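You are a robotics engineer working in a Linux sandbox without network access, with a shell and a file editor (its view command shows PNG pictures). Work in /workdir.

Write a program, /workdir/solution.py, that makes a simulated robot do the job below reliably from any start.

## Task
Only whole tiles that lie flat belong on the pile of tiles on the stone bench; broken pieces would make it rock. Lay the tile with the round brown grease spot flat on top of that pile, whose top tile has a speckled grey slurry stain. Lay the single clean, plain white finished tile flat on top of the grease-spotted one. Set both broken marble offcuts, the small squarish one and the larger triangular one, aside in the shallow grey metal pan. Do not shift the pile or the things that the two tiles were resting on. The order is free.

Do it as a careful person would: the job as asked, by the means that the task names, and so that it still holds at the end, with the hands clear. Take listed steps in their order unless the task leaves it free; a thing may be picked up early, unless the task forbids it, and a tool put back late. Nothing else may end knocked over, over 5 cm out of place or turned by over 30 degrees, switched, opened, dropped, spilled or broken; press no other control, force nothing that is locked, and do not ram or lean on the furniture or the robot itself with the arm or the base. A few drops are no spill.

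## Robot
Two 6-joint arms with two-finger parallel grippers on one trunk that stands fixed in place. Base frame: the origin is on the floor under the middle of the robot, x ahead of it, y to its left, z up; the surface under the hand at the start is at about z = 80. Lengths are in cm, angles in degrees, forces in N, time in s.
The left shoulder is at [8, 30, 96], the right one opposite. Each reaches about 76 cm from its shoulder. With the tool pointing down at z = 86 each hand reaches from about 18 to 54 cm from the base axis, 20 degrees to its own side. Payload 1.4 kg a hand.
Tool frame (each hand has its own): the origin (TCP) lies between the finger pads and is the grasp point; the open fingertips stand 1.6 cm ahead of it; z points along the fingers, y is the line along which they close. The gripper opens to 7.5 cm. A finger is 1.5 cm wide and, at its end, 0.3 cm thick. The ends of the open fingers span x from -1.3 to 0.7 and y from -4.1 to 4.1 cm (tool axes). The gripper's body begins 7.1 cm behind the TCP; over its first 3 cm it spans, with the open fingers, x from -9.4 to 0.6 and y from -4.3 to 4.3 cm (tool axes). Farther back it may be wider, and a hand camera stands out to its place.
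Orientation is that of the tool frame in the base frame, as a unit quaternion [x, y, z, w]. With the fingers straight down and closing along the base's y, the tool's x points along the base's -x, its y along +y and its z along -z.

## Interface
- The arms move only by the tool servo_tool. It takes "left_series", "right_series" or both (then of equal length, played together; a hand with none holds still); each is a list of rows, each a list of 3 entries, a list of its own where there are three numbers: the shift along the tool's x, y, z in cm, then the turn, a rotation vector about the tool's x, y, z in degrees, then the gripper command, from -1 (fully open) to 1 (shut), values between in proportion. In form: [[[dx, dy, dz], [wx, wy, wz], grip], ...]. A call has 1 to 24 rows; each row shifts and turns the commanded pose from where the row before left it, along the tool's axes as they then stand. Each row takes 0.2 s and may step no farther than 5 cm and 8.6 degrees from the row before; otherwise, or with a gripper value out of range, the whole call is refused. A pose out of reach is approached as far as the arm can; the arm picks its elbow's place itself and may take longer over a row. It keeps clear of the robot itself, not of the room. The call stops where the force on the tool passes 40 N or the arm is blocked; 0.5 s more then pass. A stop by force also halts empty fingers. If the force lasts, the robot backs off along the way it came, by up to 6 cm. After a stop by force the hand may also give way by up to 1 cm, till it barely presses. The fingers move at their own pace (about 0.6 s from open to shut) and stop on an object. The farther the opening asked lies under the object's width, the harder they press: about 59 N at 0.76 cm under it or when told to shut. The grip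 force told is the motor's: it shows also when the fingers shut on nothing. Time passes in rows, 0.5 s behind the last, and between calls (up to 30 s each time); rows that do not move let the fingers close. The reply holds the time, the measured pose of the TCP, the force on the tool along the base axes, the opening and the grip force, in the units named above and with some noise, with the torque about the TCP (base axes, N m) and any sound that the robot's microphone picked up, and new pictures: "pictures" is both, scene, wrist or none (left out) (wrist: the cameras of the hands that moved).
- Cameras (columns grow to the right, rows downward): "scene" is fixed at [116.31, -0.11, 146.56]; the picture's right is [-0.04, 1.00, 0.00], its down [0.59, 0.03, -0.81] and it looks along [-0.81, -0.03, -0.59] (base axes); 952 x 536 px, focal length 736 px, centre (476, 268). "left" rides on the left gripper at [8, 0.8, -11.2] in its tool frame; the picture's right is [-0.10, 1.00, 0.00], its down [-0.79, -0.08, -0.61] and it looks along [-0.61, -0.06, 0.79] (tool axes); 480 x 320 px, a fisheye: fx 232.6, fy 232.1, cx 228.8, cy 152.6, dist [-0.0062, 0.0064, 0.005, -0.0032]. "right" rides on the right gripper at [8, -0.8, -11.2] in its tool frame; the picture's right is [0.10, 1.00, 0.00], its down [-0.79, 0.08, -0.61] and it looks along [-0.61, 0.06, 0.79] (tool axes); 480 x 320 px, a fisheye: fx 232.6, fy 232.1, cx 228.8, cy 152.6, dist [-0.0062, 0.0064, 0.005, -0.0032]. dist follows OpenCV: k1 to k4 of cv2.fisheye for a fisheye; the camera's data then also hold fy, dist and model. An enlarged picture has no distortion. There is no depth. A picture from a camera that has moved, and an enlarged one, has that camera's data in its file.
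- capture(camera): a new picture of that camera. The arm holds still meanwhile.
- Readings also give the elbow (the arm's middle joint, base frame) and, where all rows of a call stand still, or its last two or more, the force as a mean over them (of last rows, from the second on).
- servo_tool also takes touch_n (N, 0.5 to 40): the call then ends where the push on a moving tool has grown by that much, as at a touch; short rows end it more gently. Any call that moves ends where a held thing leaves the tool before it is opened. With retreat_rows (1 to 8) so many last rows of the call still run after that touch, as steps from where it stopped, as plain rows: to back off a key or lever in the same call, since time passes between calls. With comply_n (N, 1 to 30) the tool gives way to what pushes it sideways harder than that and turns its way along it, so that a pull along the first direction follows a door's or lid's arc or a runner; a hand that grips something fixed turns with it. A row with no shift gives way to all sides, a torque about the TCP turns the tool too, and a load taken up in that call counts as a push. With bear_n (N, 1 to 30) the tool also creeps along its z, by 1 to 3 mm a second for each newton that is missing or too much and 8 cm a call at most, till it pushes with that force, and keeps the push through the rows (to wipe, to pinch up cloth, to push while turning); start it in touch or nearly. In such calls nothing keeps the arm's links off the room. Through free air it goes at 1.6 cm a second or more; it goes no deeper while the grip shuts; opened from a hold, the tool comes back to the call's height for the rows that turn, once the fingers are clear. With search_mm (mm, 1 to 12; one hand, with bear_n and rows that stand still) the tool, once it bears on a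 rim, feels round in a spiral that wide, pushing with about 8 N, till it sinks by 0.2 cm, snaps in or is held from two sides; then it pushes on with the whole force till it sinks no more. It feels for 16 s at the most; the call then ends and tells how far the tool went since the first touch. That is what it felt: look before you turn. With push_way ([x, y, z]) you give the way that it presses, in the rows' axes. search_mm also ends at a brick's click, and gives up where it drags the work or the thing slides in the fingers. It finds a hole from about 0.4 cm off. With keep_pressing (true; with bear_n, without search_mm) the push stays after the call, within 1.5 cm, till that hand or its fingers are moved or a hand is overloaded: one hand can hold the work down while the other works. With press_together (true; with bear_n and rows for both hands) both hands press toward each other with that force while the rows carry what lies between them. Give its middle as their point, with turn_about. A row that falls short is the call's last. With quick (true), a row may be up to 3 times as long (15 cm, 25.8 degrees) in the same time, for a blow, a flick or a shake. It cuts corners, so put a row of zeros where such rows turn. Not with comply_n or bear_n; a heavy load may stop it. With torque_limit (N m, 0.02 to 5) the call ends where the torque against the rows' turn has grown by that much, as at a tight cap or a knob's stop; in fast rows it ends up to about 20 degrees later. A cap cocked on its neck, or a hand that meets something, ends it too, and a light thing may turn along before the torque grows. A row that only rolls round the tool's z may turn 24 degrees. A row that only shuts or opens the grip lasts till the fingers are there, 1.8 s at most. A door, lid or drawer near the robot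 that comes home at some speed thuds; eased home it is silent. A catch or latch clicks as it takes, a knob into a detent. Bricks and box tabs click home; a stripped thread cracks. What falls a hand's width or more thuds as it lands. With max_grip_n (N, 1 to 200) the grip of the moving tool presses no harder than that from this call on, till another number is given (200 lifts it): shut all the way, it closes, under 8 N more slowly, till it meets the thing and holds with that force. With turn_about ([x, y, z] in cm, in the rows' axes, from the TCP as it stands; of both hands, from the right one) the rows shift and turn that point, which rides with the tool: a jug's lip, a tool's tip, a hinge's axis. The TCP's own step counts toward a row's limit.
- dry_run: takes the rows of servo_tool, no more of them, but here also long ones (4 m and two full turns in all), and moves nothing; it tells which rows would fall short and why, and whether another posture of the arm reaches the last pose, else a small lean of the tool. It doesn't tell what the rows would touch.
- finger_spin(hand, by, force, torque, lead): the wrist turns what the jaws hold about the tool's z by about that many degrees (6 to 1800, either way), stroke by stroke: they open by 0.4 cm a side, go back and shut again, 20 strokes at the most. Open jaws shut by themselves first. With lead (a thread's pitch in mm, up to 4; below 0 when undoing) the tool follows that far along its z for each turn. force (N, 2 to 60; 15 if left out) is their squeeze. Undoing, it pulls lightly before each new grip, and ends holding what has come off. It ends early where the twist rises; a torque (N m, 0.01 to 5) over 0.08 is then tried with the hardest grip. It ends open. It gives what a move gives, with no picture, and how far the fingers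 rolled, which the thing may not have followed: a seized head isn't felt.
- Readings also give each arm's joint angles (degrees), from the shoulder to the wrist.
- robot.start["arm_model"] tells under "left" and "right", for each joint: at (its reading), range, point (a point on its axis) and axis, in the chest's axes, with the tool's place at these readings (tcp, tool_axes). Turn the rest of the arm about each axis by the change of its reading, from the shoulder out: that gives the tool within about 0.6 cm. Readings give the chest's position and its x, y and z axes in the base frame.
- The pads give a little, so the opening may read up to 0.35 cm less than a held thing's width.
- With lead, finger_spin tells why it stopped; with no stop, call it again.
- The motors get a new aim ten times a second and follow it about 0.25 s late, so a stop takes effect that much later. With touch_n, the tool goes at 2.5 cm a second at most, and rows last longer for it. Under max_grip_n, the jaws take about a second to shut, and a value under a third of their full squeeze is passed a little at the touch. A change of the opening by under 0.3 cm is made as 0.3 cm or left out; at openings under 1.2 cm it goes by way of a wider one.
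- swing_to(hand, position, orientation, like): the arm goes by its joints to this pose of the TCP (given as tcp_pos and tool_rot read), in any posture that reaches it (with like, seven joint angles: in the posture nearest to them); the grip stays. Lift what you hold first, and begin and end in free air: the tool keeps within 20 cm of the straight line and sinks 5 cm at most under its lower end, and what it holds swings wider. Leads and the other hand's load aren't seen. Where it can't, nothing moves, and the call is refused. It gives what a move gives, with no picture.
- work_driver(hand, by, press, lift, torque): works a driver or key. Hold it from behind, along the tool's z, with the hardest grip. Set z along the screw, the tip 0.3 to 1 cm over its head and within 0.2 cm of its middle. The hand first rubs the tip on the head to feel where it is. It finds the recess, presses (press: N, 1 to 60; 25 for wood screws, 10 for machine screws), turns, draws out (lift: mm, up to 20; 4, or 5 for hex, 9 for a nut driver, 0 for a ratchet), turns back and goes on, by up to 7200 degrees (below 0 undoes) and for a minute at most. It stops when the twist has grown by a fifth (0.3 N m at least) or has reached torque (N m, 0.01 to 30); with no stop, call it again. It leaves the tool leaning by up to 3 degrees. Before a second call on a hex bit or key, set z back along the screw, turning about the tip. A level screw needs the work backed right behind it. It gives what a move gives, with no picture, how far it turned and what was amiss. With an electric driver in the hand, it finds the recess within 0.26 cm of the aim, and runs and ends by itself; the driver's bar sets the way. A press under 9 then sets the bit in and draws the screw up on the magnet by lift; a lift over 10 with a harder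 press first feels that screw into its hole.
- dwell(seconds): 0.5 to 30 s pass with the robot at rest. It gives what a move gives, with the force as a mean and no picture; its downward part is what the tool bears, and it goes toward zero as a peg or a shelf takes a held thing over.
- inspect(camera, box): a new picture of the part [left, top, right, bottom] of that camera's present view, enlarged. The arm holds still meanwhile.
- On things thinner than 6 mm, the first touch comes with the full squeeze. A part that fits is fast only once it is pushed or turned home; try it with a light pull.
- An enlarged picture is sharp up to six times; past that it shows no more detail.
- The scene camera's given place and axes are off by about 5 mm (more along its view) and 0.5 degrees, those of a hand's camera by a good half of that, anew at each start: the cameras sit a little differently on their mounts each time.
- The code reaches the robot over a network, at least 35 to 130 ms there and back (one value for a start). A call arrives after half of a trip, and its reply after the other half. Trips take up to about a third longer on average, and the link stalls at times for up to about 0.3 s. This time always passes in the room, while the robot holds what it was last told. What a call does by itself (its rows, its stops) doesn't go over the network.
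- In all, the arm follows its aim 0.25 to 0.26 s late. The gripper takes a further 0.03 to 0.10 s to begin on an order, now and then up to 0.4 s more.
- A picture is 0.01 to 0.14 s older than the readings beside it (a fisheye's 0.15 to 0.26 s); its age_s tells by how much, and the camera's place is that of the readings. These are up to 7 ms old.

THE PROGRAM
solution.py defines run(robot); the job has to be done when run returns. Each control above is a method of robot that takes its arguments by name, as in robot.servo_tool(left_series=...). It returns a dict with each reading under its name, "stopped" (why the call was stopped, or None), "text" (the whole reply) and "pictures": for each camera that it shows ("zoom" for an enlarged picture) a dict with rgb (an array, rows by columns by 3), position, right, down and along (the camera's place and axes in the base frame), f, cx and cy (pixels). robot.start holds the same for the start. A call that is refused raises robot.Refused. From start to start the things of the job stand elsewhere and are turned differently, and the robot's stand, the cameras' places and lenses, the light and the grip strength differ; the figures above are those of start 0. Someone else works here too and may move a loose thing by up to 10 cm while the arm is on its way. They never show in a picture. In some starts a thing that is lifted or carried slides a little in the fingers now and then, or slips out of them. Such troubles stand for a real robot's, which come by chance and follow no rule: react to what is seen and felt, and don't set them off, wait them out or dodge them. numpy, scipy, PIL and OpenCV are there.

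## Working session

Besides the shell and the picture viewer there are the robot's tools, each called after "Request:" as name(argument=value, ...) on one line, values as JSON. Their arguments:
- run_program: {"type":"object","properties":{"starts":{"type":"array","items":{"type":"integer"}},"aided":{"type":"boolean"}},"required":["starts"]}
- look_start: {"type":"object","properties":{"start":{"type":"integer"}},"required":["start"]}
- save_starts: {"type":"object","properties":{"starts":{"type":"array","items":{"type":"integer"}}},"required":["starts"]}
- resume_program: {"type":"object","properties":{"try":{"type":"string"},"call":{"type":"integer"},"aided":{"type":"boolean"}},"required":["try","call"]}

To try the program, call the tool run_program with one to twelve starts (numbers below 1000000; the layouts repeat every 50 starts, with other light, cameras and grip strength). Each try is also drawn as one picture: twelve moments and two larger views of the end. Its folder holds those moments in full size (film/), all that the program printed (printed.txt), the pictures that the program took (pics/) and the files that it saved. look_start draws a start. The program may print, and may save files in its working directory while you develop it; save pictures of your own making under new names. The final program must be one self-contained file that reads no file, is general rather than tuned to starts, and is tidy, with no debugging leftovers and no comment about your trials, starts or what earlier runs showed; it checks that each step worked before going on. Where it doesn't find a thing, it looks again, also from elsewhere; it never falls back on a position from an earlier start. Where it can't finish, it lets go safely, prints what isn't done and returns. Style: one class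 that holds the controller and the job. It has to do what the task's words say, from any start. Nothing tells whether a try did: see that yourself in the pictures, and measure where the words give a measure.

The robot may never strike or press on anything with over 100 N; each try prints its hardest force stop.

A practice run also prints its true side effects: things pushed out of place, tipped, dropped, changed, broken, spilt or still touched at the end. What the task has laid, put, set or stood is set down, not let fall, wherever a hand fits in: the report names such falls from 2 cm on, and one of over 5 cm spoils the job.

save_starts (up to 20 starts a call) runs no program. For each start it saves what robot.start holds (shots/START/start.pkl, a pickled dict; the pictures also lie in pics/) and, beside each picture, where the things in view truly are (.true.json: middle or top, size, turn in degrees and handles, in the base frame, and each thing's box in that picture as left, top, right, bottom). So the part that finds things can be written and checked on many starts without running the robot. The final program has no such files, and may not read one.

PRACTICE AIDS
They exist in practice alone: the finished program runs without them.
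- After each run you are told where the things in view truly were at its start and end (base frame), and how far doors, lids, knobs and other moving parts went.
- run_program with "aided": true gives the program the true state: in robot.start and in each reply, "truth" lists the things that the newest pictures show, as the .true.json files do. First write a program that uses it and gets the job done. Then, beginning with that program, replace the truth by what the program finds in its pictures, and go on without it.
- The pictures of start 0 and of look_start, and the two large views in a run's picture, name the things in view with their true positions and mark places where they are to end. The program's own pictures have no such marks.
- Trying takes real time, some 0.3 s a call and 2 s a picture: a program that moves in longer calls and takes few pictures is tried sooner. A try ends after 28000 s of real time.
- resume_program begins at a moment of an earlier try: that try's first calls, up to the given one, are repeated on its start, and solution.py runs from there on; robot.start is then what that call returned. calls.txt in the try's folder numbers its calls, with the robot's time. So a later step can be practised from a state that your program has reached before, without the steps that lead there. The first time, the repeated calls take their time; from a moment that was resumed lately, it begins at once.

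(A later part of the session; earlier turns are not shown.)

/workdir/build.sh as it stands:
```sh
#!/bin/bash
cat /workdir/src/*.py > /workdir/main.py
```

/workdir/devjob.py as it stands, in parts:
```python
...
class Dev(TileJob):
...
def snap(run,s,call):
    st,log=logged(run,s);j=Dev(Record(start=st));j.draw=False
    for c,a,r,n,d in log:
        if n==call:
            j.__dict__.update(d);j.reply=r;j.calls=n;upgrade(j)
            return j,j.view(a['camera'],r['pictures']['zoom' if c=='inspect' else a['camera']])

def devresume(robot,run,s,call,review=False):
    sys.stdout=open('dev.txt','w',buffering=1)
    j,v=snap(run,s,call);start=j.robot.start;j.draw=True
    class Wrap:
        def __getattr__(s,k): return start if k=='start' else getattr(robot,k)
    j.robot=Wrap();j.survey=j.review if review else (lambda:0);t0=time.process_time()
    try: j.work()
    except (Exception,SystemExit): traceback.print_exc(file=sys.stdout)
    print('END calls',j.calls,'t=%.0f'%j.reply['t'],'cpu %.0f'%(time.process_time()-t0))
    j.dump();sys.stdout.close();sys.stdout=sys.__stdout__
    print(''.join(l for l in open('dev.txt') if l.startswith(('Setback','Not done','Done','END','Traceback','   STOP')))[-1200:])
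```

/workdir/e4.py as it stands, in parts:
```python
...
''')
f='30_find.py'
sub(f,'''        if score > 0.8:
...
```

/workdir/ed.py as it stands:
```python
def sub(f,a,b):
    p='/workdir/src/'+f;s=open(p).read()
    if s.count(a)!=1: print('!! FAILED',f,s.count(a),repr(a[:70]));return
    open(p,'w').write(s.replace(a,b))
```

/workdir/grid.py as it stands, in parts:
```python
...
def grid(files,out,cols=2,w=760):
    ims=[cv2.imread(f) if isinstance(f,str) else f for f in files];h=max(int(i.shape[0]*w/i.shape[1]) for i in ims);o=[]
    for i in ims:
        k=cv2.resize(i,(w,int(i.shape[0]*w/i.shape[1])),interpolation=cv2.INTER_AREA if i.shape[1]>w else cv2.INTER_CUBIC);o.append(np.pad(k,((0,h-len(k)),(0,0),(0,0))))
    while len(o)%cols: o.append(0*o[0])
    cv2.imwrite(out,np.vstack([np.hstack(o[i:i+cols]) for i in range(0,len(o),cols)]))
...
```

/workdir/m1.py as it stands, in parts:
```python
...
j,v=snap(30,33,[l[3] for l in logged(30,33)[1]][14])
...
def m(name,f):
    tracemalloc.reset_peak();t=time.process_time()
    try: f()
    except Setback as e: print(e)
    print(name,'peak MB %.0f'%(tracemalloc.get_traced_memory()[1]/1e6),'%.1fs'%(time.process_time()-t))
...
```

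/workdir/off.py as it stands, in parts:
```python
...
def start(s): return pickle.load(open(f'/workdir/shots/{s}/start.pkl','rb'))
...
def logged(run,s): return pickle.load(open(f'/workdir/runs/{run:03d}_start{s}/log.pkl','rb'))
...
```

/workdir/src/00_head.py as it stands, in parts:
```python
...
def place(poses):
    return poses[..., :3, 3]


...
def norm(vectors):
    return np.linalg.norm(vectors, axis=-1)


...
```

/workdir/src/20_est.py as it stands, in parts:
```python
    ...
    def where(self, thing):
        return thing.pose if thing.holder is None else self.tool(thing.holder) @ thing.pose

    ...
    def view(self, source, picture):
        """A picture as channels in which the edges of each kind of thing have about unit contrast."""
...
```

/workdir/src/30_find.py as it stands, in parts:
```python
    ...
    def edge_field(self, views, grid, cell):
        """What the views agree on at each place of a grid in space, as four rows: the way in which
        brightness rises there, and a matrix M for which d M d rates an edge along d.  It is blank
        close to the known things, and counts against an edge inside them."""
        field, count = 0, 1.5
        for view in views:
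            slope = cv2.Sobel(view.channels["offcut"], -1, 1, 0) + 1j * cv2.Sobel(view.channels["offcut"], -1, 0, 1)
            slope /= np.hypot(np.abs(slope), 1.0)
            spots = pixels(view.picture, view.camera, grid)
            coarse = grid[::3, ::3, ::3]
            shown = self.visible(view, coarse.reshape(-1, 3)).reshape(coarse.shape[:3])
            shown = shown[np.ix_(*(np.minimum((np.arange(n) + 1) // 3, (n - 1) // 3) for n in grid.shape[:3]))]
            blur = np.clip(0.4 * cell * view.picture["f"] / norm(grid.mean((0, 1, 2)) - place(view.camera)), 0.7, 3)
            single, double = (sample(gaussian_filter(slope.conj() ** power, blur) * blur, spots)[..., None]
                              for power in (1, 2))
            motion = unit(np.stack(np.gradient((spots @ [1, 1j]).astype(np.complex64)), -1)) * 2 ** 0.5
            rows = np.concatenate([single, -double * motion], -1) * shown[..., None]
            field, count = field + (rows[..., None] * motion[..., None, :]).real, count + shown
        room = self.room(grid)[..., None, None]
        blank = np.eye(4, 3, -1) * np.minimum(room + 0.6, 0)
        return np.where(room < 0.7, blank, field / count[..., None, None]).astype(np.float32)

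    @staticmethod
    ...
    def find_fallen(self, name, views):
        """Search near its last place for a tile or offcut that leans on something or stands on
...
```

```bash
cd /workdir && cat src/70_offcuts.py src/80_job.py
```

```text
    # -------------------------------------------------------------- the offcuts

    @staticmethod
    def clasps(offcut):
        """Ways to take an offcut by its edges, with the fingertips just clear of the bench, or
        a fallen one also by its faces: the tool's pose in the offcut's axes, the offcut's span as
        the jaws start to shut, the skew by which they may turn it, and its width after that."""
        normals, found = outward(offcut.outline), []
        for yaw, roll in product(range(0, 360, 20) if offcut.fallen else (), (-90, 90)):
            grip = hand_pose(-SLAB / 2 * UP, yaw, 0, roll) @ pose([0.1, 0, -1.1])
            found.append(Record(grip=grip, span=2.5 * SLAB, skew=0, width=SLAB))
        for corner, normal in zip(offcut.outline, normals):
            depths = (corner - offcut.outline) @ normal
            if depths.max() > OPEN - 2:
                continue
            parallel = (normals @ normal).min() < -0.94
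            through = np.zeros(2) if parallel else offcut.outline[depths.argmax()]
            middle = through + ((corner - through) @ normal - depths.max() / 2) * normal
            across = np.degrees(np.arctan2(normal[1], normal[0]))
            for side, skew, pitch in product((-90, 90), range(-44, 45, 11) if parallel else (-8, 0, 8),
                                             (90, 80, 70, 60, 53, 46, 42, 100, 112, 124)):
                grip = hand_pose([*middle, 0], across + side + skew, pitch) @ pose([0.1, 0, -1.1])
                tips = apply(grip, np.array([[x, 0, FINGER_TIP] for x in (FINGER_EDGE, FINGER_X[-1])]))
                span = 2 * np.abs((offcut.outline - middle) @ grip[:2, 1]).max()
                found.append(Record(grip=shifted(grip, (0.15 - SLAB - tips[:, 2].min()) * UP),
                                    span=span, skew=skew, width=depths.max()))
        return found

    @staticmethod
    def descent(tools):
        """The poses by which a hand comes down to one near the bench: from where it looks,
        from where it carries, and lower."""
        path = [shifted(tools, height * UP) for height in (4.0, 2.0, 0.0)]
        return np.stack([path[0] @ pose([0, 0, -5.5]), *path], -3)

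    def room_in_pan(self, points, offcut):
        """How far points lie inside the pan's walls and away from the other offcut."""
        room = -outside(self.prism(self.things["pan"])[0], points) - PAN_WALL
        for name in (OFFCUTS.keys() & self.things.keys()) - {offcut.name}:
            room = np.minimum(room, outside(self.prism(self.things[name])[0], points))
        return room

    def in_pan(self, offcut):
        corners = self.prism(offcut)[0]
        return offcut.holder is None and outside(self.prism(self.things["pan"])[0], corners).max() < 0.5

    def plan_stowing(self, hand, offcut, grip, width):
        """The best pose of a hand for setting an offcut down in the pan, with its cost.
        It is laid flat, unless it was picked up leaning or on edge."""
        source, opening = self.where(offcut), width + 1.4
        spots = np.array(list(product(np.arange(-6, 6.1, 0.75), np.arange(-3.75, 3.8, 0.75), [0])))
        spots, turns = apply(self.things["pan"].pose, spots), np.arange(-180, 180, 12)[:, None]
        attitude = axes(source) if offcut.fallen else turn(heading(source) * UP)
        wheres = grounded(offcut.outline, pose(spots, turn(turns[..., None] * UP) @ attitude))
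        fingers = apply(grip, self.finger_points(opening))
        shape = np.concatenate([self.rim(offcut), fingers[apply(wheres[0, 0], fingers)[:, 2] < BENCH + PAN_HEIGHT]])
        wheres = shifted(wheres, (PAN_FLOOR + 0.1) * UP)
        room = self.room_in_pan(apply(wheres, shape), offcut).min(-1)
        costs = 14 * np.maximum(2.0 - room, 0) + 0.03 * np.abs(turns) + 0.6 * norm((spots - place(source))[:, :2])
        if not any(self.is_done(name) for name in OFFCUTS if name != offcut.name):
            corners = apply(np.linalg.inv(wheres) @ self.things["pan"].pose, at_height(0.55 * PAN, 0))
            costs += 5 * (8 - outside(offcut.outline, corners).max(-1))
        tools, costs = wheres[room > 0.7] @ grip, costs[room > 0.7]
        spare = self.leeway(hand, self.descent(tools)[:, 1::2]).min(-1) if len(tools) else costs
        costs = costs + 1.5 * np.maximum(10 - spare, 0) + self.stretch(hand, tools)
        order = np.flatnonzero(spare > 2)[np.argsort(costs[spare > 2])][:400]
        for first in range(0, len(order), 40):
            chosen = order[first:first + 40]
            gaps = self.clearance(hand, self.descent(tools[chosen])[:, 1:], opening, [offcut.name]).min(-1)
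            if gaps.max() > 0.6:
                best = chosen[np.argmin(costs[chosen] + 12 * np.maximum(1.5 - gaps, 0) + 1000 * (gaps <= 0.6))]
                return Record(tool=tools[best], cost=costs[best])
        return None

    def footprints(self, offcut):
        """The outline and height of each other thing on the bench."""
        others = [thing for thing in self.things.values() if thing is not offcut and thing.holder is None]
        return [(outline, top - BENCH) for outline, _, top in map(self.prism, others)]

    def open_spots(self, offcut, start):
        """Places on the bench, the best first, where an offcut would lie in the open, not far
        from the start and near the pan."""
        spots = np.array(list(product(range(34, 55, 2), range(-40, 41, 2), start[2:])))
        crowding = sum(np.maximum(5 + min(height, 6) - outside(outline, spots), 0)
                       for outline, height in self.footprints(offcut))
        ways = norm(spots - start) + 1.3 * norm(spots - place(self.things["pan"].pose))
        return spots[np.argsort(8 * crowding + ways)]

    def plan_parking(self, hand, offcut, grip, width):
        """A pose of a hand for setting an offcut down in the open, with its cost."""
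        source = offcut.origin if offcut.holder else offcut.pose
        turns = turn(np.array([[0], [-25], [25], [-50], [50], [-75], [75]]) * UP)
        wheres = pose(self.open_spots(offcut, place(source))[:50, None], turns @ axes(source))
        paths = self.descent(wheres.reshape(-1, 4, 4) @ grip)
        load = Record(outline=offcut.outline, pose=np.linalg.inv(grip))
        for path in paths[self.leeway(hand, paths).min(-1) > 5][:30]:
            if self.clearance(hand, path, width + 1.4, [offcut.name], load).min() > 1:
                return Record(tool=path[-1], cost=0.0)
        return None

    def clasp_plans(self, offcut):
        """The clasps with which an arm can take the offcut, the cheapest first."""
        options, plans = self.clasps(offcut), []
        paths = self.descent(offcut.pose @ np.array([option.grip for option in options]))
        pitches = np.degrees(np.arctan2(-paths[:, -1, 2, 2], -paths[:, -1, 2, 0]))
        for hand in HANDS:
            detours = norm(step_between(self.tool(hand), paths[:, 0])[:, 3:]) > 15
            spares = self.leeway(hand, paths).min(-1)
            for i, play in product(np.flatnonzero(spares > 2), (2.6, 1.6)):
                opening = min(OPEN, options[i].span + play)
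                gap = self.clearance(hand, paths[i], opening, [offcut.name]).min()
                cost = (0.15 * abs(pitches[i] - 85) + 0.6 * abs(options[i].skew) + 5 * (2.6 - play)
                        + 1.5 * max(10 - spares[i], 0) + 12 * max(1.5 - gap, 0) + 5 * detours[i]
                        + self.stretch(hand, paths[i, -1]))
                if gap > (0.4 if self.setbacks[offcut.name] else 0.7):
                    plans.append(Record(**vars(options[i]), hand=hand, opening=opening, path=paths[i], cost=cost))
        return sorted(plans, key=lambda plan: plan.cost)

    def carry_plans(self, offcut):
        """Clasps with which an arm can take the offcut to the pan or, failing that and only
        after a setback, to a better place on the bench."""
        clasps = self.clasp_plans(offcut)[:80]
        for planner in (self.plan_stowing, self.plan_parking)[:1 + self.setbacks[offcut.name]]:
            plans = []
            for plan in clasps:
                end = len(plans) < 6 and planner(plan.hand, offcut, plan.grip, plan.width)
                if end:
                    plan.cost += end.cost
                    plans.append(plan)
            if plans:
                return plans
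        return []

    def plan_offcut(self, offcut):
        plans = self.carry_plans(offcut)
        if not plans:
            raise Setback(f"no way to take the {offcut.name} to the pan")
        return min(plans, key=lambda plan: plan.cost)

    def rakes(self, offcut, way):
        """Tool poses with both fingertips just behind an offcut, for sliding it along the way."""
        angles = np.array(list(product(range(-90, 91, 5), (42, 48, 55, 65, 80), range(-180, 180, 8))))
        tools = hand_pose([0, 0, 0], *angles.T) @ pose([0, 0, -FINGER_TIP])
        tools = tools[(np.abs(tools[:, 2, 1]) < 0.45) & (np.abs(tools[:, :3, 1] @ way) < 0.6)]
        points = apply(tools, self.finger_points(RAKE))
        lowest = points[..., 2].min(1, keepdims=True)
        front = np.where(points[..., 2] < lowest + SLAB, points @ way, -np.inf).max(1, keepdims=True)
        back = (at_height(offcut.outline, 0) @ axes(offcut.pose).T @ way).min()
        tools = shifted(tools, place(offcut.pose) + (back - 0.6 - front) * way + (0.3 - SLAB - lowest) * UP)
        return tools[lowest[:, 0] > -0.8]

    def plan_raking(self, offcut):
        """A hand and its way for raking an offcut into the open."""
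        shifts = self.open_spots(offcut, place(offcut.pose)) - place(offcut.pose)
        shifts = shifts[(norm(shifts) > 4) & (norm(shifts) < 22)]
        swept = apply(offcut.pose, self.rim(offcut)) + np.linspace(0, 1, 12)[:, None, None, None] * shifts[:, None]
        gaps = np.array([outside(outline, swept).min(-1) for outline, _ in self.footprints(offcut)])
        plans, tried = [], []
        for shift in shifts[(gaps >= np.minimum(gaps[:, :1] - 0.2, 1.0)).all((0, 1))]:
            if plans or any(norm(shift - other) < 3.5 for other in tried):
                continue
            tried.append(shift)
            for hand in HANDS:
                tools = self.rakes(offcut, unit(shift))
                tools = tools[self.leeway(hand, tools) > 5]
                for tool in tools[np.argsort(self.clearance(hand, tools, RAKE))[-20:]] if len(tools) else ():
                    path, end = self.descent(tool), shifted(tool, shift)
                    way = np.concatenate([path, self.between(tool, end, 10), self.descent(end)])
                    gap = self.clearance(hand, way, RAKE, [offcut.name]).min()
                    if gap > 0.1 and self.leeway(hand, way).min() > 2:
                        detour = norm(step_between(self.tool(hand), path[0])[3:]) > 15
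                        cost = (25 * max(1.5 - gap, 0) + 15 * norm(tool[:3, 1] @ np.c_[UP, unit(shift)])
                                + 5 * detour + self.stretch(hand, tool))
                        plans.append(Record(hand=hand, path=path, shift=shift, opening=RAKE, cost=cost))
        if not plans:
            raise Setback(f"no way to rake the {offcut.name} into the open")
        return min(plans, key=lambda plan: plan.cost)

    def rake_offcut(self, offcut):
        plan = self.approach(offcut, self.plan_raking)
        hand, grip = plan.hand, np.linalg.inv(offcut.pose) @ plan.path[-1]
        self.descend(hand, offcut, grip)
        self.creep(hand, shifted(self.tool(hand), plan.shift), pace=0.5, settle=1)
        offcut.pose = shifted(offcut.pose, plan.shift - 0.6 * unit(plan.shift))
        self.reach(hand, shifted(self.tool(hand), -unit(plan.shift)), pace=0.5)
        for tool in self.descent(self.tool(hand))[1::-1]:
            self.reach(hand, tool, pace=1.2, settle=1)
        if not self.find_offcut(offcut.name, [self.capture(hand)]):
            raise Setback(f"the {offcut.name} did not come along")

    def descend(self, hand, offcut, grip):
        """Come down to a pose by an offcut, following it with the hand's camera."""
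        self.reach(hand, self.descent(offcut.pose @ grip)[1], settle=1)
        self.sight(hand, offcut, close=True)
        for stage, pace in ((2, 1.0), (3, 0.7)):
            self.reach(hand, self.descent(offcut.pose @ grip)[stage], pace, settle=stage)
            self.look(hand)
        self.reach(hand, offcut.pose @ grip, pace=0.5, settle=1)

    def take_offcut(self, offcut):
        plan = self.approach(offcut, self.plan_offcut)
        hand = plan.hand
        self.descend(hand, offcut, shifted(plan.grip, 0.3 * UP))
        self.reach(hand, shifted(offcut.pose @ plan.grip, -0.25 * UP), pace=0.3)
        self.shut(hand, plan.width)
        if not plan.width - 1.0 < self.width(hand) < plan.span + 0.8:
            raise Setback(f"the fingers did not close on the {offcut.name}")
        skew = plan.skew if self.width(hand) < plan.width + 0.3 else 0
        self.take_hold(hand, offcut, offcut.pose @ pose(rotation=turn(skew * UP)), [0.3, 0.4, 0.3, 3, 1, 5])
        self.arms[hand].borne = 1.0

    def stowing_pose(self, offcut):
        hand = offcut.holder
        stowing = self.plan_stowing(hand, offcut, np.linalg.inv(offcut.pose), self.width(hand))
        if stowing is None:
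            self.park_offcut(offcut)
            raise Setback(f"the {offcut.name} needs another grip to go into the pan")
        return stowing.tool

    def park_offcut(self, offcut):
        """Set an offcut down in the open, or else where it was."""
        hand, grip = offcut.holder, np.linalg.inv(offcut.pose)
        parking = self.plan_parking(hand, offcut, grip, self.width(hand))
        self.set_offcut_down(offcut, parking.tool if parking else offcut.origin @ grip)

    def set_offcut_down(self, offcut, tool):
        hand, path = offcut.holder, self.descent(tool)
        self.travel(hand, path[1], room=1.2, pace=2.0)
        self.reach(hand, path[2], pace=1.0, settle=1)
        self.reach(hand, path[3], pace=0.7, settle=2)
        self.let_go(offcut, place(tool @ offcut.pose)[2] - 0.1)
        self.grip(hand, min(OPEN, self.width(hand) + 1.4), steps=2)
        for tool in path[1::-1]:
            self.reach(hand, tool, pace=1.2, settle=1)
        return hand

    def stow_offcut(self, offcut):
        if offcut.holder is None and self.setbacks[offcut.name] and not self.carry_plans(offcut):
            self.rake_offcut(offcut)
            offcut = self.things[offcut.name]
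        if offcut.holder is None:
            self.take_offcut(offcut)
        hand = offcut.holder
        self.reach(hand, shifted(self.tool(hand), (BENCH + SLAB + 4.0 - place(self.where(offcut))[2]) * UP), 1.0, 1)
        self.check_hold(offcut)
        self.travel(hand, self.descent(self.stowing_pose(offcut))[1], room=1.2, pace=2.0)
        self.check_hold(offcut)
        if not (self.confirm_pan(self.capture(hand)) or self.find_pan([*self.sweep()])):
            raise Setback("the pan is not where it was")
        self.make_room_for(hand)
        self.set_offcut_down(offcut, self.stowing_pose(offcut))
        self.sight(hand, offcut)
        if not self.in_pan(offcut):
            raise Setback(f"the {offcut.name} is not in the pan")

    # -------------------------------------------------------------- the job

    def is_done(self, name):
        if name in TILES:
            return name in self.stacked
        return {name, "pan"} <= self.things.keys() and self.in_pan(self.things[name])

    def left_to_do(self):
        return [name for name in (*OFFCUTS, *TILES) if not self.is_done(name)]

    def held(self):
        return [arm.load for arm in self.arms.values() if arm.load]

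    def next_thing(self):
        """What is in a hand, or else what has given the least trouble and may be done now."""
        if self.held():
            return self.held()[0].name
        ready = [name for name in self.left_to_do()
                 if self.setbacks[name] < PATIENCE and (name != TILES[1] or self.is_done(TILES[0]))]
        return min(ready, key=lambda name: self.setbacks[name], default=None)

    def bring(self, name):
        """Bring one thing to its place."""
        if not {name, "pan" if name in OFFCUTS else "pile"} <= self.things.keys():
            raise Setback(f"the {name} or its place was not found")
        (self.stow_offcut if name in OFFCUTS else self.stack_tile)(self.things[name])

    def back_off(self, hand):
        """Open an empty hand that is close to something and draw it back along its fingers."""
        tool = self.tool(hand)
        if self.clearance(hand, tool, OPEN) < 2:
            self.grip(hand, min(OPEN, self.width(hand) + 2))
            self.line(hand, shifted(tool, 6 * unit(0.2 * UP - tool[:3, 2])), pace=1.0)

    def put_back(self, thing):
        """Set a tile down where it was taken from, or an offcut on the bench."""
        if thing.name in OFFCUTS:
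            self.park_offcut(thing)
            return
        hand = thing.holder
        for tool in self.carry_path(self.tool(hand), thing.origin @ np.linalg.inv(thing.pose))[1:]:
            self.line(hand, tool, pace=1.0, settle=2)
        self.release_tile(thing, place(thing.origin)[2], 0)

    def free_hands(self, keep=False):
        """Note what has slipped out, put back what is still held (unless it is to be kept),
        and take the empty hands clear."""
        self.call("dwell", seconds=0.5)
        for thing in self.held():
            if self.width(thing.holder) < 0.4:
                self.let_go(thing, place(thing.origin)[2])
            elif not keep:
                self.put_back(thing)
        for hand in HANDS:
            if self.arms[hand].load is None:
                self.back_off(hand)

    def recover(self, name):
        """After a setback: go on once more with what is held, or else look everything over."""
        self.setbacks[name] += 1
        self.free_hands(keep=self.setbacks[name] % 2)
        if not self.held():
            self.review()

    def attempt(self, step, *arguments):
        """Run a step.  False after a setback."""
        try:
            step(*arguments)
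        except (Setback, self.robot.Refused) as setback:
            print("Setback:", setback)
            return False
        return True

    def work(self):
        """Bring each thing to its place, until a last look finds them all there."""
        if self.attempt(self.survey) or self.attempt(self.survey):
            for _ in range(ATTEMPTS):
                name = self.next_thing()
                if name is None:
                    break
                if not self.attempt(self.bring, name):
                    self.attempt(self.recover, name)
                elif not self.left_to_do():
                    self.attempt(self.review)
        self.attempt(self.free_hands)
        for hand in HANDS:
            self.attempt(self.rest, hand)
        print("Not done: " + ", ".join(self.left_to_do()) if self.left_to_do() else "Done.")


def run(robot):
    TileJob(robot).work()
```

```bash
cd /workdir && ./build.sh && cat m1.py && cat tum5.py && cat dropdev.py && cat drops.py && cat off.py lg.sh sm.sh
```

```text
from devjob import *
import tracemalloc,resource
print('rss after import',resource.getrusage(0).ru_maxrss/1024)
j,v=snap(30,33,[l[3] for l in logged(30,33)[1]][14])
print('rss after load',resource.getrusage(0).ru_maxrss/1024, list(j.things))
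tracemalloc.start()
def m(name,f):
    tracemalloc.reset_peak();t=time.process_time()
    try: f()
    except Setback as e: print(e)
    print(name,'peak MB %.0f'%(tracemalloc.get_traced_memory()[1]/1e6),'%.1fs'%(time.process_time()-t))
for n in TILES: m(n,lambda:j.plan_tile(j.things[n]))
for n in OFFCUTS:
    m(n,lambda:j.plan_offcut(j.things[n]))
    m('rake',lambda:j.plan_raking(j.things[n]))
m('faces',lambda:j.tile_faces([v,v],np.arange(BENCH + 1, BENCH + 19, 1.5)))
m('pan',lambda:j.find_pan([v]))
m('offc',lambda:j.find_offcut('small offcut',[v]))
m('take_in',lambda:j.take_in(v))
m('route',lambda:j.route('left',j.rest_pose('left'),3))
print('rss',resource.getrusage(0).ru_maxrss/1024)
from tum2 import sweeps,cen
from drops import *
def fix(j):
    j.last_places={}
    upgrade(j)
def rep(tag,j,name,T,t):
    if name not in j.things: print(tag,'NOT FOUND');return
    th=j.things[name];tl=np.degrees(np.arccos(abs(th.pose[2,2])))
    print(tag,'tilt',min(T['tilt'],180-T['tilt']),'%.0f'%tl,th.fallen,'score %.3f'%j.sc,cen(th.pose)-T['centre'],'%.0fs'%(time.process_time()-t),end=' ');t=time.process_time()
    try:
        p=j.plan_tile(th) if name in TILES else j.plan_offcut(th)
        print(p.hand,'cost %.0f'%p.cost,'at',place(p.grip),'dir',p.path[-1][:3,2],'%.0fs'%(time.process_time()-t),flush=True)
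    except Setback as e: print('NO PLAN','%.0fs'%(time.process_time()-t),flush=True)
f0=TileJob.fit_slab
def f(self,*a):
    r=f0(self,*a);self.sc=r[0];return r
TileJob.fit_slab=f;TileJob.sc=0
if __name__=='__main__':
  if 'o' in sys.argv[1]:
    for k,(j,views,n) in enumerate(sweeps(30,107)):
        if k>5: break
        fix(j);name='small offcut';T=j.T[name];t=time.process_time();j.things.pop(name,None);j.last_places[name]=pose(np.array(T['centre'])+[3,-2,0])
        j.find_offcut(name,views);rep(n,j,name,T,t)
  if 't' in sys.argv[1]:
    for k,(tag,name,was,j,views) in enumerate(drops()):
        if len(sys.argv)>2 and k%2!=int(sys.argv[2]): continue
        fix(j);t=time.process_time();j.last_places[name]=was;j.find_tile(name,views);rep(tag[4:]+name[:4],j,name,j.T[name],t)
from devjob import *
def droprun(robot,yaw=0,lift=2.5):
    """practice: let each tile go over its gap, and record what the cameras then show"""
    sys.stdout=open('dev.txt','w',buffering=1)
    j=Dev(robot);j.draw=False;rng=np.random.default_rng(int(abs(robot.start['right_tcp_pos'][0])*1000));out=[]
    try:
        j.survey()
        for name in TILES:
            t=j.things[name];j.take_tile(t);h=t.holder
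            a,b=j.tool(h),j.plan_laying(t)[0];z=max(place(a)[2],place(b)[2])+lift
            a,b=(shifted(x,(z-place(x)[2])*UP) for x in(a,b))
            j.reach(h,a,1.2,1);j.check_hold(t)
            f=rng.uniform(.3,.7);mid=j.between(a,b,100)[int(f*100)]
            if yaw:
                w=mid@t.pose;c=[pose(place(w),turn(y*UP)@axes(w))@np.linalg.inv(t.pose) for y in(yaw,-yaw)]
                mid=max(c,key=lambda x:j.leeway(h,x,w))
            j.reach(h,mid,1.2);was=j.where(t)
            j.call('servo_tool',**{h+'_series':[[[0,0,0],[0,0,0],1-2*3.0/OPEN]]*4})
            j.let_go(t,place(t.origin)[2]);j.arms[h].opening=3.0
            j.free_hands();del j.things[name];views=list(j.sweep())
            print('DROP',name[:4],h,'f %.2f'%f,place(was),'->',{k:j.T[name][k] for k in('centre','yaw','tilt')})
            out.append((name,was,[(v.source,v.picture,{k:x for k,x in v.reply.items() if k not in('pictures','text','truth')}) for v in views],j.log[-1][4],j.calls))
    except (Exception,SystemExit): traceback.print_exc(file=sys.stdout)
    pickle.dump((robot.start,out),open('drop.pkl','wb'));j.dump();sys.stdout.close();sys.stdout=sys.__stdout__
    print(''.join(l for l in open('dev.txt') if l.startswith(('Setback','DROP','Traceback','main.Setback','   STOP')))[-900:])
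from devjob import *
import glob
def drops(runs=('027','028')):
    for f in sorted(sum((glob.glob(f'/workdir/runs/{r}_*/drop.pkl') for r in runs),[])):
        st,out=pickle.load(open(f,'rb'))
        for name,was,vs,d,call in out:
            j=TileJob(Record(start=st));j.__dict__.update(copy.deepcopy(d));views=[]
            for src,pic,r in vs:
                j.reply={**j.reply,**r};views.append(j.view(src,pic))
            yield f.split('/')[-2],name,was,j,views
from main import *
import pickle,json,time,sys
np.set_printoptions(precision=int(__import__("os").environ.get("PR",2)),suppress=True,linewidth=170)
def start(s): return pickle.load(open(f'/workdir/shots/{s}/start.pkl','rb'))
def truth(s):
    d={}
    for t in json.load(open(f'/workdir/shots/{s}/pics/000_scene.true.json'))['things']:
        n={'slurry-stained tile':'pile','settling pan':'pan','drying rack':'rack','spare polishing wheel':'wheel'}.get(t['name'],t['name'])
        if n=='marble offcut': n='small offcut' if t['size'][0]<5 else 'triangular offcut'
        d[n]=t
    return d
def job(s): return TileJob(Record(start=start(s)))
def overlay(j,view,things,k=2):
    im=cv2.resize(view.picture['rgb'][:,:,::-1],None,fx=k,fy=k,interpolation=cv2.INTER_CUBIC);cam=j.camera(view.source)
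    for t in things:
        rows=j.edge_points(view,t)
        for u in pixels(view.picture,cam,apply(j.where(t),rows[:,0])): cv2.circle(im,tuple(((u+.5)*k*16-8).astype(int)),16,(0,0,255),-1,cv2.LINE_AA,4)
    return im
def inject(j,T,dev=None):
    g=lambda n:pose(T[n]['centre'][:2]+[T[n]['foot_top_z'][1]],turn(T[n]['yaw']*UP))
    r=pose(rotation=turn(-90*UP));d=dev or [.02,.02,.02,.02,.02,.05]
    for n in('pile','grease-spotted tile','finished tile'):
        j.add_thing(n,'marble',TILE,11. if n=='pile' else 1.,levelled(g(n)@r),d,.49)
    j.add_thing('rack','rack',RACK,7.,g('rack')@r,d);j.add_thing('wheel','wheel',WHEEL,12.5,g('wheel'),d)
    j.add_thing('pan','pan',PAN,2.2,g('pan')@r,d)
def parked(j):
    for h in HANDS:
        p=j.rest_pose(h);j.reply={**j.reply,h+'_tcp_pos':place(p),h+'_tool_rot':Rotation.from_matrix(axes(p)).as_quat()}
def logged(run,s): return pickle.load(open(f'/workdir/runs/{run:03d}_start{s}/log.pkl','rb'))
S8=[2,5,7,8,9,10,12,14,19,25,28,39]
#!/bin/bash
# lg.sh run start [from-pattern]: condensed dev log
cut -c1-${W:-170} /workdir/runs/$1_start$2/dev.txt | awk -v pat="${3:-.}" '$0~pat{p=1} p' | awk '/^## review/{r=1} /^## (take|bri|lay|push|rel|set|put)/{r=0} !r||/^##|FIND|Setb|STOP|Error|File/'
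#!/bin/bash
# sm.sh run: one-line digests of the dev logs
for d in /workdir/runs/$1_start*; do echo "${d##*_}: $(grep -c Setback $d/dev.txt) setbacks; $(grep "^ grip.* 0.0 -> " $d/dev.txt | awk '{printf "%s ", $7}') $(tail -2 $d/dev.txt | tr '\n' ' ')"; done
```

Request:
run_program(starts=[32])

```text
start 32: the program ran to its end; ended at 378 s after 306 calls; force stops 0; side effects: none; picture: runs/031_start32/film.png
truly, at the start (base frame, cm): grease-spotted tile middle [58.5, -10.2, 87.5], turned 90.0 degrees; slurry-stained tile middle [59.0, 10.0, 90.5], turned 90.0 degrees; finished tile middle [56.4, 32.5, 93.0], turned 90.0 degrees; marble offcut middle [40.0, 15.7, 80.5], turned -66.0 degrees; settling pan middle [42.0, -4.0, 81.1], turned 180.0 degrees; marble offcut middle [45.2, -33.5, 80.5], turned -176.0 degrees; drying rack middle [59.0, -15.0, 83.5], turned 90.0 degrees; spare polishing wheel middle [56.5, 32.9, 86.2], turned 90.0 degrees; batch card middle [68.0, -48.0, 80.1], turned -90.0 degrees; raw tile middle [59.0, 10.0, 89.5], turned 90.0 degrees; raw tile middle [59.0, 10.0, 88.5], turned 90.0 degrees; raw tile middle [59.0, 10.0, 87.5], turned 90.0 degrees; raw tile middle [59.0, 10.0, 84.5], turned 90.0 degrees; raw tile middle [59.0, 10.0, 83.5], turned 90.0 degrees; raw tile middle [59.0, 10.0, 82.5], turned 90.0 degrees; raw tile middle [59.0, 10.0, 81.5], turned 90.0 degrees
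truly, at the end (base frame, cm): grease-spotted tile middle [58.5, 9.8, 91.4], turned 89.0 degrees; slurry-stained tile middle [59.2, 10.0, 90.4], turned 90.0 degrees; finished tile middle [57.9, 9.8, 92.4], turned 89.0 degrees; marble offcut middle [41.2, 1.0, 80.9], turned 175.0 degrees; settling pan middle [41.9, -4.0, 81.1], turned 180.0 degrees; marble offcut middle [42.7, -7.0, 80.9], turned -119.0 degrees; spare polishing wheel middle [56.5, 32.9, 86.3], turned 90.0 degrees
Setback: the triangular offcut is not where it was
Done.
END calls 306 t=378 cpu 63
```

View /workdir/runs/031_start32/film.png

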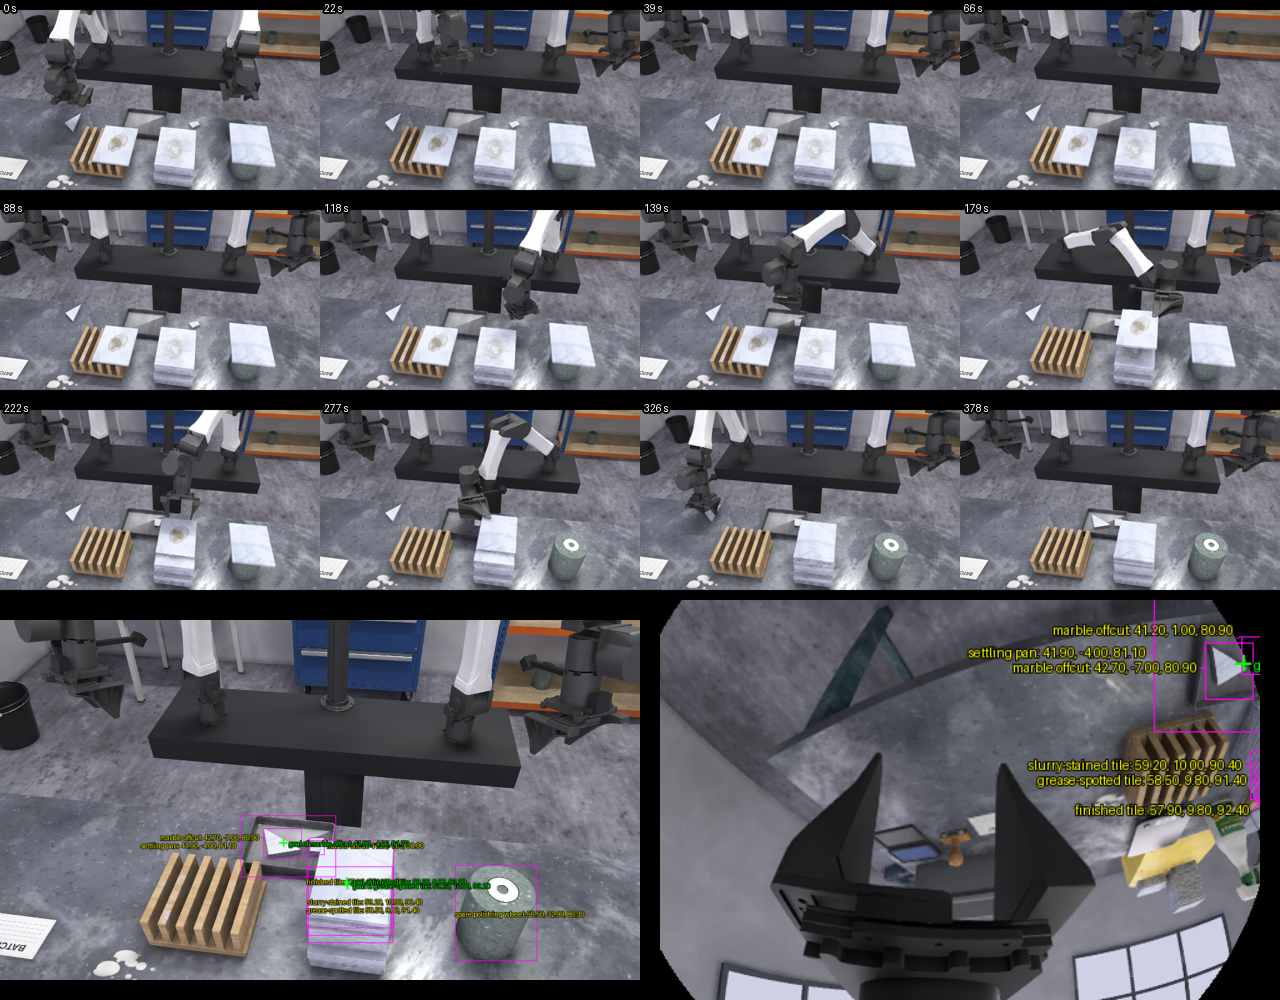

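```bash
cd /workdir && cat >> m1.py <<'EOF'
j.last_places={n:j.things[n].pose for n in (*TILES,*OFFCUTS)}
m('fallen tile',lambda:j.find_fallen(TILES[0],[v,v,v]))
m('fallen offc',lambda:j.find_fallen('small offcut',[v,v,v]))
m('fallen tri',lambda:j.find_fallen('triangular offcut',[v,v,v]))
print('rss',resource.getrusage(0).ru_maxrss/1024)
EOF
timeout 400 python m1.py; grep -n -B12 -A25 Setback runs/031_start32/dev.txt | cut -c1-170 | head -70
```

```text
rss after import 78.82421875
rss after load 159.39453125 ['grease-spotted tile support', 'grease-spotted tile', 'finished tile support', 'finished tile', 'pile', 'pan', 'triangular offcut', 'small offcut']
grease-spotted tile peak MB 71 4.5s
finished tile peak MB 71 5.2s
triangular offcut peak MB 32 0.8s
rake peak MB 103 0.7s
small offcut peak MB 35 6.7s
rake peak MB 53 0.9s
faces peak MB 87 6.0s
FIND pan 37 1 False False
pan peak MB 93 0.6s
FIND small offcut 37 1 False False
offc peak MB 146 1.6s
 obs 37 r d0.2 grea 0.85 [-0.1  -0.18 -0.81]/-0.2 | pile 1.00 [-0.02 -0.08 -0.88]/-0.1
 obs 37 r d0.1 rack 1.00 [-0.23 -0.58 -0.4 ]/0.5
 obs 37 r d0.2 tria 1.00 [-1.38 -0.73 -0.05]/-0.2
take_in peak MB 6 0.4s
route peak MB 0 0.1s
rss 258.31640625
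43- obs 34 s  wheel 0.69 
44-## bring 34 t=29 ['triangular offcut']
45-## take_offcut 34 t=29 ['triangular offcut']
46- reach right call 36 [ 44.28 -33.8   91.03] miss [ 0.03 -0.11  0.01  0.15  0.09 -0.22] F [1.5, -0.3, 1.6] w 7.5
47- obs 37 r d0.2 grea 0.98  | fini 0.97  | pile 0.86 
48- obs 37 r d0.0 rack 1.00 
49- obs 37 r d0.2 tria 1.00 
50- reach right call 39 [ 45.7  -33.81  86.18] miss [-0.2   0.08 -0.24 -0.07  0.21  0.02] F [7.1, -1.1, -1.4] w 7.5
51- obs 40 r d0.1 grea 0.85  | pile 0.91 
52- obs 40 r d0.0 rack 1.00 
53- obs 40 r d0.0 tria 0.03 
54- obs 41 s  tria 0.00 
55:Setback: the triangular offcut is not where it was
56-## review 42 t=57 []
57- reach right call 44 [ 30. -44. 102.] miss [ 0.03  0.01 -0.31  0.33  0.62 -0.22] F [-2.6, 1.9, -3.3] w 7.5
58- reach left call 46 [ 44.53  17.42 108.  ] miss [-0.    0.06 -0.14 -0.32  0.01 -0.12] F [-1.4, -0.1, -0.9] w 7.5
59- obs 47 l d0.4 grea 0.99  | fini 0.99  | pile 1.00 
60- obs 47 l d0.0 rack 0.88 
61- obs 47 l d0.0 wheel 0.86 
62- obs 47 l d0.0 tria 0.20 
63- reach left call 49 [ 34.84   9.77 103.  ] miss [-0.01  0.08  0.29  0.03 -1.11  0.01] F [2.6, -1.3, 2.3] w 7.5
64- obs 50 l d0.2 grea 0.98  | fini 1.00  | pile 1.00 
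65- obs 50 l d0.0 rack 0.40 
66- obs 50 l d0.0 wheel 0.93 
67- obs 50 l d0.0 tria 0.22 
68- obs 50 l d0.0 smal 1.00 
69- reach left call 52 [ 34.89  32.66 101.  ] miss [-0.12 -0.05 -0.13 -0.1   0.2  -0.15] F [-2.4, 0.3, -1.8] w 7.5
70- obs 53 l d0.3 grea 0.94  | fini 0.98  | pile 0.58 
71- obs 53 l d0.0 rack 0.82 
72- obs 53 l d0.0 wheel 1.00 
73- obs 53 l d0.1 smal 1.00 
74- reach left call 55 [ 29.57  44.85 102.  ] miss [ 0.19 -0.06 -0.19 -0.56  0.2  -0.29] F [-3.9, -2.5, -4.2] w 7.5
75- obs 56 l d0.1 fini 0.98  | pile 0.97 
76- obs 56 l d0.0 wheel 1.00 
77- obs 56 l d0.1 smal 0.97 
78- reach right call 58 [ 46.23 -21.58 108.  ] miss [ 0.11 -0.07 -0.03 -0.11  0.03  0.08] F [-4.9, -0.6, -3.5] w 7.5
79- obs 59 r d0.3 grea 0.96  | fini 1.00  | pile 1.00 
80- obs 59 r d0.0 rack 0.83 Traceback (most recent call last):
  File "/workdir/m1.py", line 22, in <module>
    j.last_places={n:j.things[n].pose for n in (*TILES,*OFFCUTS)}
                     ~~~~~~~~^^^
KeyError: 'small offcut'
```

```bash
cd /workdir && cat > m2.py <<'EOF'
from devjob import *
import tracemalloc,resource
j,v=snap(30,33,[l[3] for l in logged(30,33)[1]][14])
print('rss after load',resource.getrusage(0).ru_maxrss/1024, list(j.things))
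tracemalloc.start()
def m(name,f):
    tracemalloc.reset_peak();t=time.process_time()
    try: f()
    except Setback as e: print(e)
    print(name,'peak MB %.0f'%(tracemalloc.get_traced_memory()[1]/1e6),'%.1fs'%(time.process_time()-t))
j.last_places={n:j.things[n].pose for n in (*TILES,*OFFCUTS)}
m('fallen tile',lambda:j.find_fallen(TILES[0],[v,v,v]))
m('fallen offc',lambda:j.find_fallen('small offcut',[v,v,v]))
m('fallen tri',lambda:j.find_fallen('triangular offcut',[v,v,v]))
print('rss',resource.getrusage(0).ru_maxrss/1024)
EOF
timeout 400 python m2.py; W=150 ./lg.sh 030 107 'call 10[0-9]' | head -50; sed -n 105,125p runs/030_start107/calls.txt | cut -c1-140
```

```text
rss after load 158.87890625 ['grease-spotted tile support', 'grease-spotted tile', 'finished tile support', 'finished tile', 'pile', 'pan', 'triangular offcut', 'small offcut']
FIND slab 37 4 0.170 [42.03 -6.95 81.65] [ 0.21 -0.   -0.98]
fallen tile peak MB 282 5.4s
FIND slab 37 4 0.158 [56.91 -1.57 80.77] [ 0.59  0.02 -0.81]
fallen offc peak MB 180 4.4s
FIND slab 37 3 0.314 [ 36.47 -39.66  82.26] [-0.97 -0.16 -0.16]
fallen tri peak MB 249 4.5s
rss 418.65234375
 reach left call 104 [44.26 -3.43 81.96] miss [-0.03  0.15 -0.03  0.15  0.19  0.06] F [-0.7, -1.4, -3.4] w 5.51
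 obs 105 l d0.1 grea 0.81 [-0.05 -0.34 -0.25]/-0.4 | fini 0.97 [ 0.21 -0.2  -0.19]/-0.5
 obs 105 l d0.0 rack 0.95 [-0.05 -0.72 -0.06]/0.4
 obs 105 l d0.0 wheel 0.95 [ 0.18 -0.17 -0.08]/-0.4
 obs 105 l d0.0 tria 0.90 [ 0.56 -0.49 -0.18]/-0.5
 obs 105 l d0.0 smal 1.00 [-0.2  -0.06 -0.18]/-0.8
 reach left call 107 [44.27 -3.41 81.95] miss [ 0.   -0.08  0.08 -0.11  0.    0.26] F [5.4, -5.7, 0.7] w 5.51
 reach left call 108 [44.27 -3.41 81.4 ] miss [-0.09  0.08  0.16 -0.12 -0.11  0.26] F [0.9, -2.1, 1.8] w 5.51
 grip left call 112 2.8851520550412917 -> 2.91 0.0 moved [-0.04  0.02 -0.16  0.21  0.24 -0.3 ] F [0.1, -1.0, 1.5]
 grip left call 113 0.0 -> 2.6 50.1 moved [-0.01 -0.01 -0.01 -0.    0.   -0.  ] F [0.4, 0.4, 1.5]
 reach left call 115 [44.13 -3.33 85.57] miss [ 0.02 -0.16  0.18 -0.41  0.12 -0.23] F [-3.2, 3.8, -1.7] w 2.57
 obs 116 l d0.1 grea 0.85 [-0.06 -0.34 -0.24]/-0.4 | fini 1.00 [ 0.2  -0.2  -0.17]/-0.5 | pile 0.94 [ 0.08 -0.3  -0.28]/-0.4
 obs 116 l d0.0 rack 1.00 [-0.06 -0.72 -0.04]/0.3
 obs 116 l d0.0 wheel 0.95 [ 0.17 -0.15 -0.08]/-0.4
 obs 116 l d0.0 tria 0.96 [ 0.55 -0.49 -0.18]/-0.5
 obs 116 l d0.0 smal 0.56 [-0.24 -0.07 -0.18]/-2.8
   STOPPED 117 stopped in row 6 (left hand): the held thing left the tool; the commanded pose is now the measured one
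Setback: the left hand was stopped: stopped in row 6 (left hand): the held thing left the tool; the commanded pose is now the measured one
## review 118 t=160 []
FIND pan 143 9 True [-0.55 -0.05  0.  ]/0.0
FIND small offcut 143 9 False False
FIND pan 172 9 True [-0.55  0.2   0.  ]/0.0
FIND small offcut 172 9 False False
## bring 172 t=230 ['grease-spotted tile']
## take_tile 172 t=230 ['grease-spotted tile']
 reach right call 174 [ 47.61 -10.86  96.5 ] miss [-0.06  0.04  0.01 -0.13 -0.19 -0.01] F [3.5, 2.4, -2.7] w 5.41
 obs 175 r d0.2 grea 0.69 [-0.11 -0.33 -0.21]/-0.4 | fini 0.80 [ 0.16 -0.15 -0.16]/-0.6 | pile 1.00 [ 0.04 -0.29 -0.26]/-0.5
 obs 175 r d0.0 rack 0.80 [-0.06 -0.68 -0.02]/0.0
 obs 175 r d0.1 tria 0.95 [ 0.58 -0.47 -0.18]/-0.6
 reach right call 177 [ 47.61 -10.86  88.5 ] miss [ 0.01  0.03  0.03  0.01 -0.02  0.05] F [-1.7, -1.4, 2.6] w 5.41
 obs 178 r d0.2 grea 0.86 [-0.12 -0.33 -0.21]/-0.4
 obs 178 r d0.0 rack 0.91 [-0.08 -0.68 -0.02]/0.0
 obs 178 r d0.1 tria 1.00 [ 0.57 -0.47 -0.18]/-0.6
 reach right call 179 [ 49.13 -10.86  88.62] miss [ 0.14  0.05  0.04  0.32 -0.19 -0.08] F [-2.3, -1.4, 3.8] w 5.41
 reach right call 180 [ 50.62 -10.87  88.56] miss [-0.03 -0.15 -0.14  0.06  0.06 -0.23] F [-2.3, -2.1, 3.6] w 5.41
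 reach right call 183 [ 52.1  -10.89  88.5 ] miss [-0.01  0.09 -0.04 -0.02  0.15  0.01] F [-2.8, -3.0, 2.7] w 5.41
 obs 184 r d0.1 grea 0.85 [-0.12 -0.33 -0.21]/-0.4
 obs 184 r d0.0 rack 0.82 [-0.08 -0.68 -0.02]/0.0
 obs 184 r d0.0 tria 1.00 [ 0.57 -0.47 -0.18]/-0.5
 grip right call 191 1.1 -> 1.14 3.7 moved [ 0.01 -0.09 -0.61 -0.52  1.32 -0.17] F [0.1, -0.7, 0.8]
 grip right call 192 0.0 -> 0.99 50.1 moved [ 0.11  0.01  0.6   0.68 -1.37 -0.01] F [0.0, 0.7, -2.7]
 bear right call 193 1.0 moved [-0.02  0.19  0.07 -0.28 -0.    0.23] F [-3.1, -2.6, -5.9] 50.1
## lay_tile 193 t=278 ['grease-spotted tile']
 reach right call 195 [ 52.25 -10.77  94.62] miss [ 0.01 -0.05 -0.11  0.1   0.5   0.1 ] F [5.1, 3.4, -7.6] w 0.99
 obs 196 s  grea 1.00 [-0.04 -0.38 -0.13]/0.1 tilt 6.5/5
 obs 197 r d0.1 rack 0.85 [-0.08 -0.68 -0.02]/0.0
 obs 197 r d0.0 grea 0.96 [-0.07 -0.36 -0.06]/0.1 tilt 6.5/5
 reach right call 199 [49.27  9.43 94.65] miss [ 0.07  0.03 -0.1  -0.26  0.15 -0.28] F [-5.0, -9.5, 0.3] w 0.99
 obs 200 s  grea 0.81 [ 0.19 -0.34 -0.01]/-0.5 tilt 1.3/1
 obs 201 r d0.0 pile 0.31 [ 0.04 -0.29 -0.25]/-0.5
105 145.0 s capture
106 146.0 s servo_tool
107 146.8 s servo_tool
108 147.9 s servo_tool
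109 149.1 s servo_tool
110 150.2 s servo_tool
111 151.3 s servo_tool
112 152.5 s servo_tool
113 153.7 s servo_tool
114 155.2 s servo_tool
115 155.9 s servo_tool
116 156.0 s capture
117 158.8 s servo_tool
118 159.8 s dwell
119 163.2 s servo_tool
120 164.0 s servo_tool
121 164.0 s capture
122 166.2 s servo_tool
123 166.9 s servo_tool
124 167.0 s capture
125 169.5 s servo_tool
```

```bash
cd /workdir && cat ed.py && python - <<'EOF'
from ed import sub
sub('30_find.py','''            blur = np.clip(0.4 * cell * view.picture["f"] / norm(grid.mean((0, 1, 2)) - place(view.camera)), 0.7, 3)
''','''            span = cell * view.picture["f"] / norm(grid.mean((0, 1, 2)) - place(view.camera))
            blur = float(np.clip(0.4 * span, 0.7, 3))
''')
sub('30_find.py','''        room = self.room(grid)[..., None, None]
        blank = np.eye(4, 3, -1) * np.minimum(room + 0.6, 0)
        return np.where(room < 0.7, blank, field / count[..., None, None]).astype(np.float32)
''','''        field /= count[..., None, None]
        room = self.room(grid)
        field[room < 0.7] = np.eye(4, 3, -1) * np.minimum(room[room < 0.7, None, None] + 0.6, 0)
        return field
''')
import re
s=open('devjob.py').read()
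s=s.replace("j.robot=Wrap();j.survey","j.reply={**j.reply,**robot.start};j.robot=Wrap();j.survey")
open('devjob.py','w').write(s)
EOF
./build.sh; timeout 400 python m2.py; cat > solution.py <<'EOF'
import sys;sys.path.insert(0,'/workdir')
from devjob import *
def run(robot): devresume(robot,30,107,116)
EOF
```

```text
def sub(f,a,b):
    p='/workdir/src/'+f;s=open(p).read()
    if s.count(a)!=1: print('!! FAILED',f,s.count(a),repr(a[:70]));return
    open(p,'w').write(s.replace(a,b))
rss after load 159.296875 ['grease-spotted tile support', 'grease-spotted tile', 'finished tile support', 'finished tile', 'pile', 'pan', 'triangular offcut', 'small offcut']
FIND slab 37 4 0.170 [42.03 -6.95 81.65] [ 0.21 -0.   -0.98]
fallen tile peak MB 244 5.4s
FIND slab 37 4 0.158 [56.91 -1.57 80.77] [ 0.59  0.02 -0.81]
fallen offc peak MB 155 4.4s
FIND slab 37 3 0.314 [ 36.47 -39.66  82.26] [-0.97 -0.16 -0.16]
fallen tri peak MB 216 4.5s
rss 418.41796875
```

```bash
cd /workdir && cat > m3.py <<'EOF'
from devjob import *
import tracemalloc,resource
j,v=snap(30,33,[l[3] for l in logged(30,33)[1]][14])
tracemalloc.start()
for n in('edge_field','visible'):
    def w(self,*a,_f=getattr(TileJob,n),_n=n):
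        b=tracemalloc.get_traced_memory();tracemalloc.reset_peak();r=_f(self,*a);print(_n,'before %.0f %.0f peak %.0f'%(b[0]/1e6,b[1]/1e6,tracemalloc.get_traced_memory()[1]/1e6),r.shape,r.dtype);tracemalloc.reset_peak();return r
    setattr(TileJob,n,w)
j.last_places={n:j.things[n].pose for n in (*TILES,*OFFCUTS)}
j.find_fallen(TILES[0],[v,v,v]);print(tracemalloc.get_traced_memory())
EOF
timeout 100 python m3.py
```

```text
visible before 17 46 peak 193 (15246,) bool
visible before 68 103 peak 244 (15246,) bool
visible before 68 125 peak 244 (15246,) bool
edge_field before 9 13 peak 125 (97, 97, 42, 4, 3) float32
FIND slab 37 4 0.170 [42.03 -6.95 81.65] [ 0.21 -0.   -0.98]
(23482, 111336144)
```

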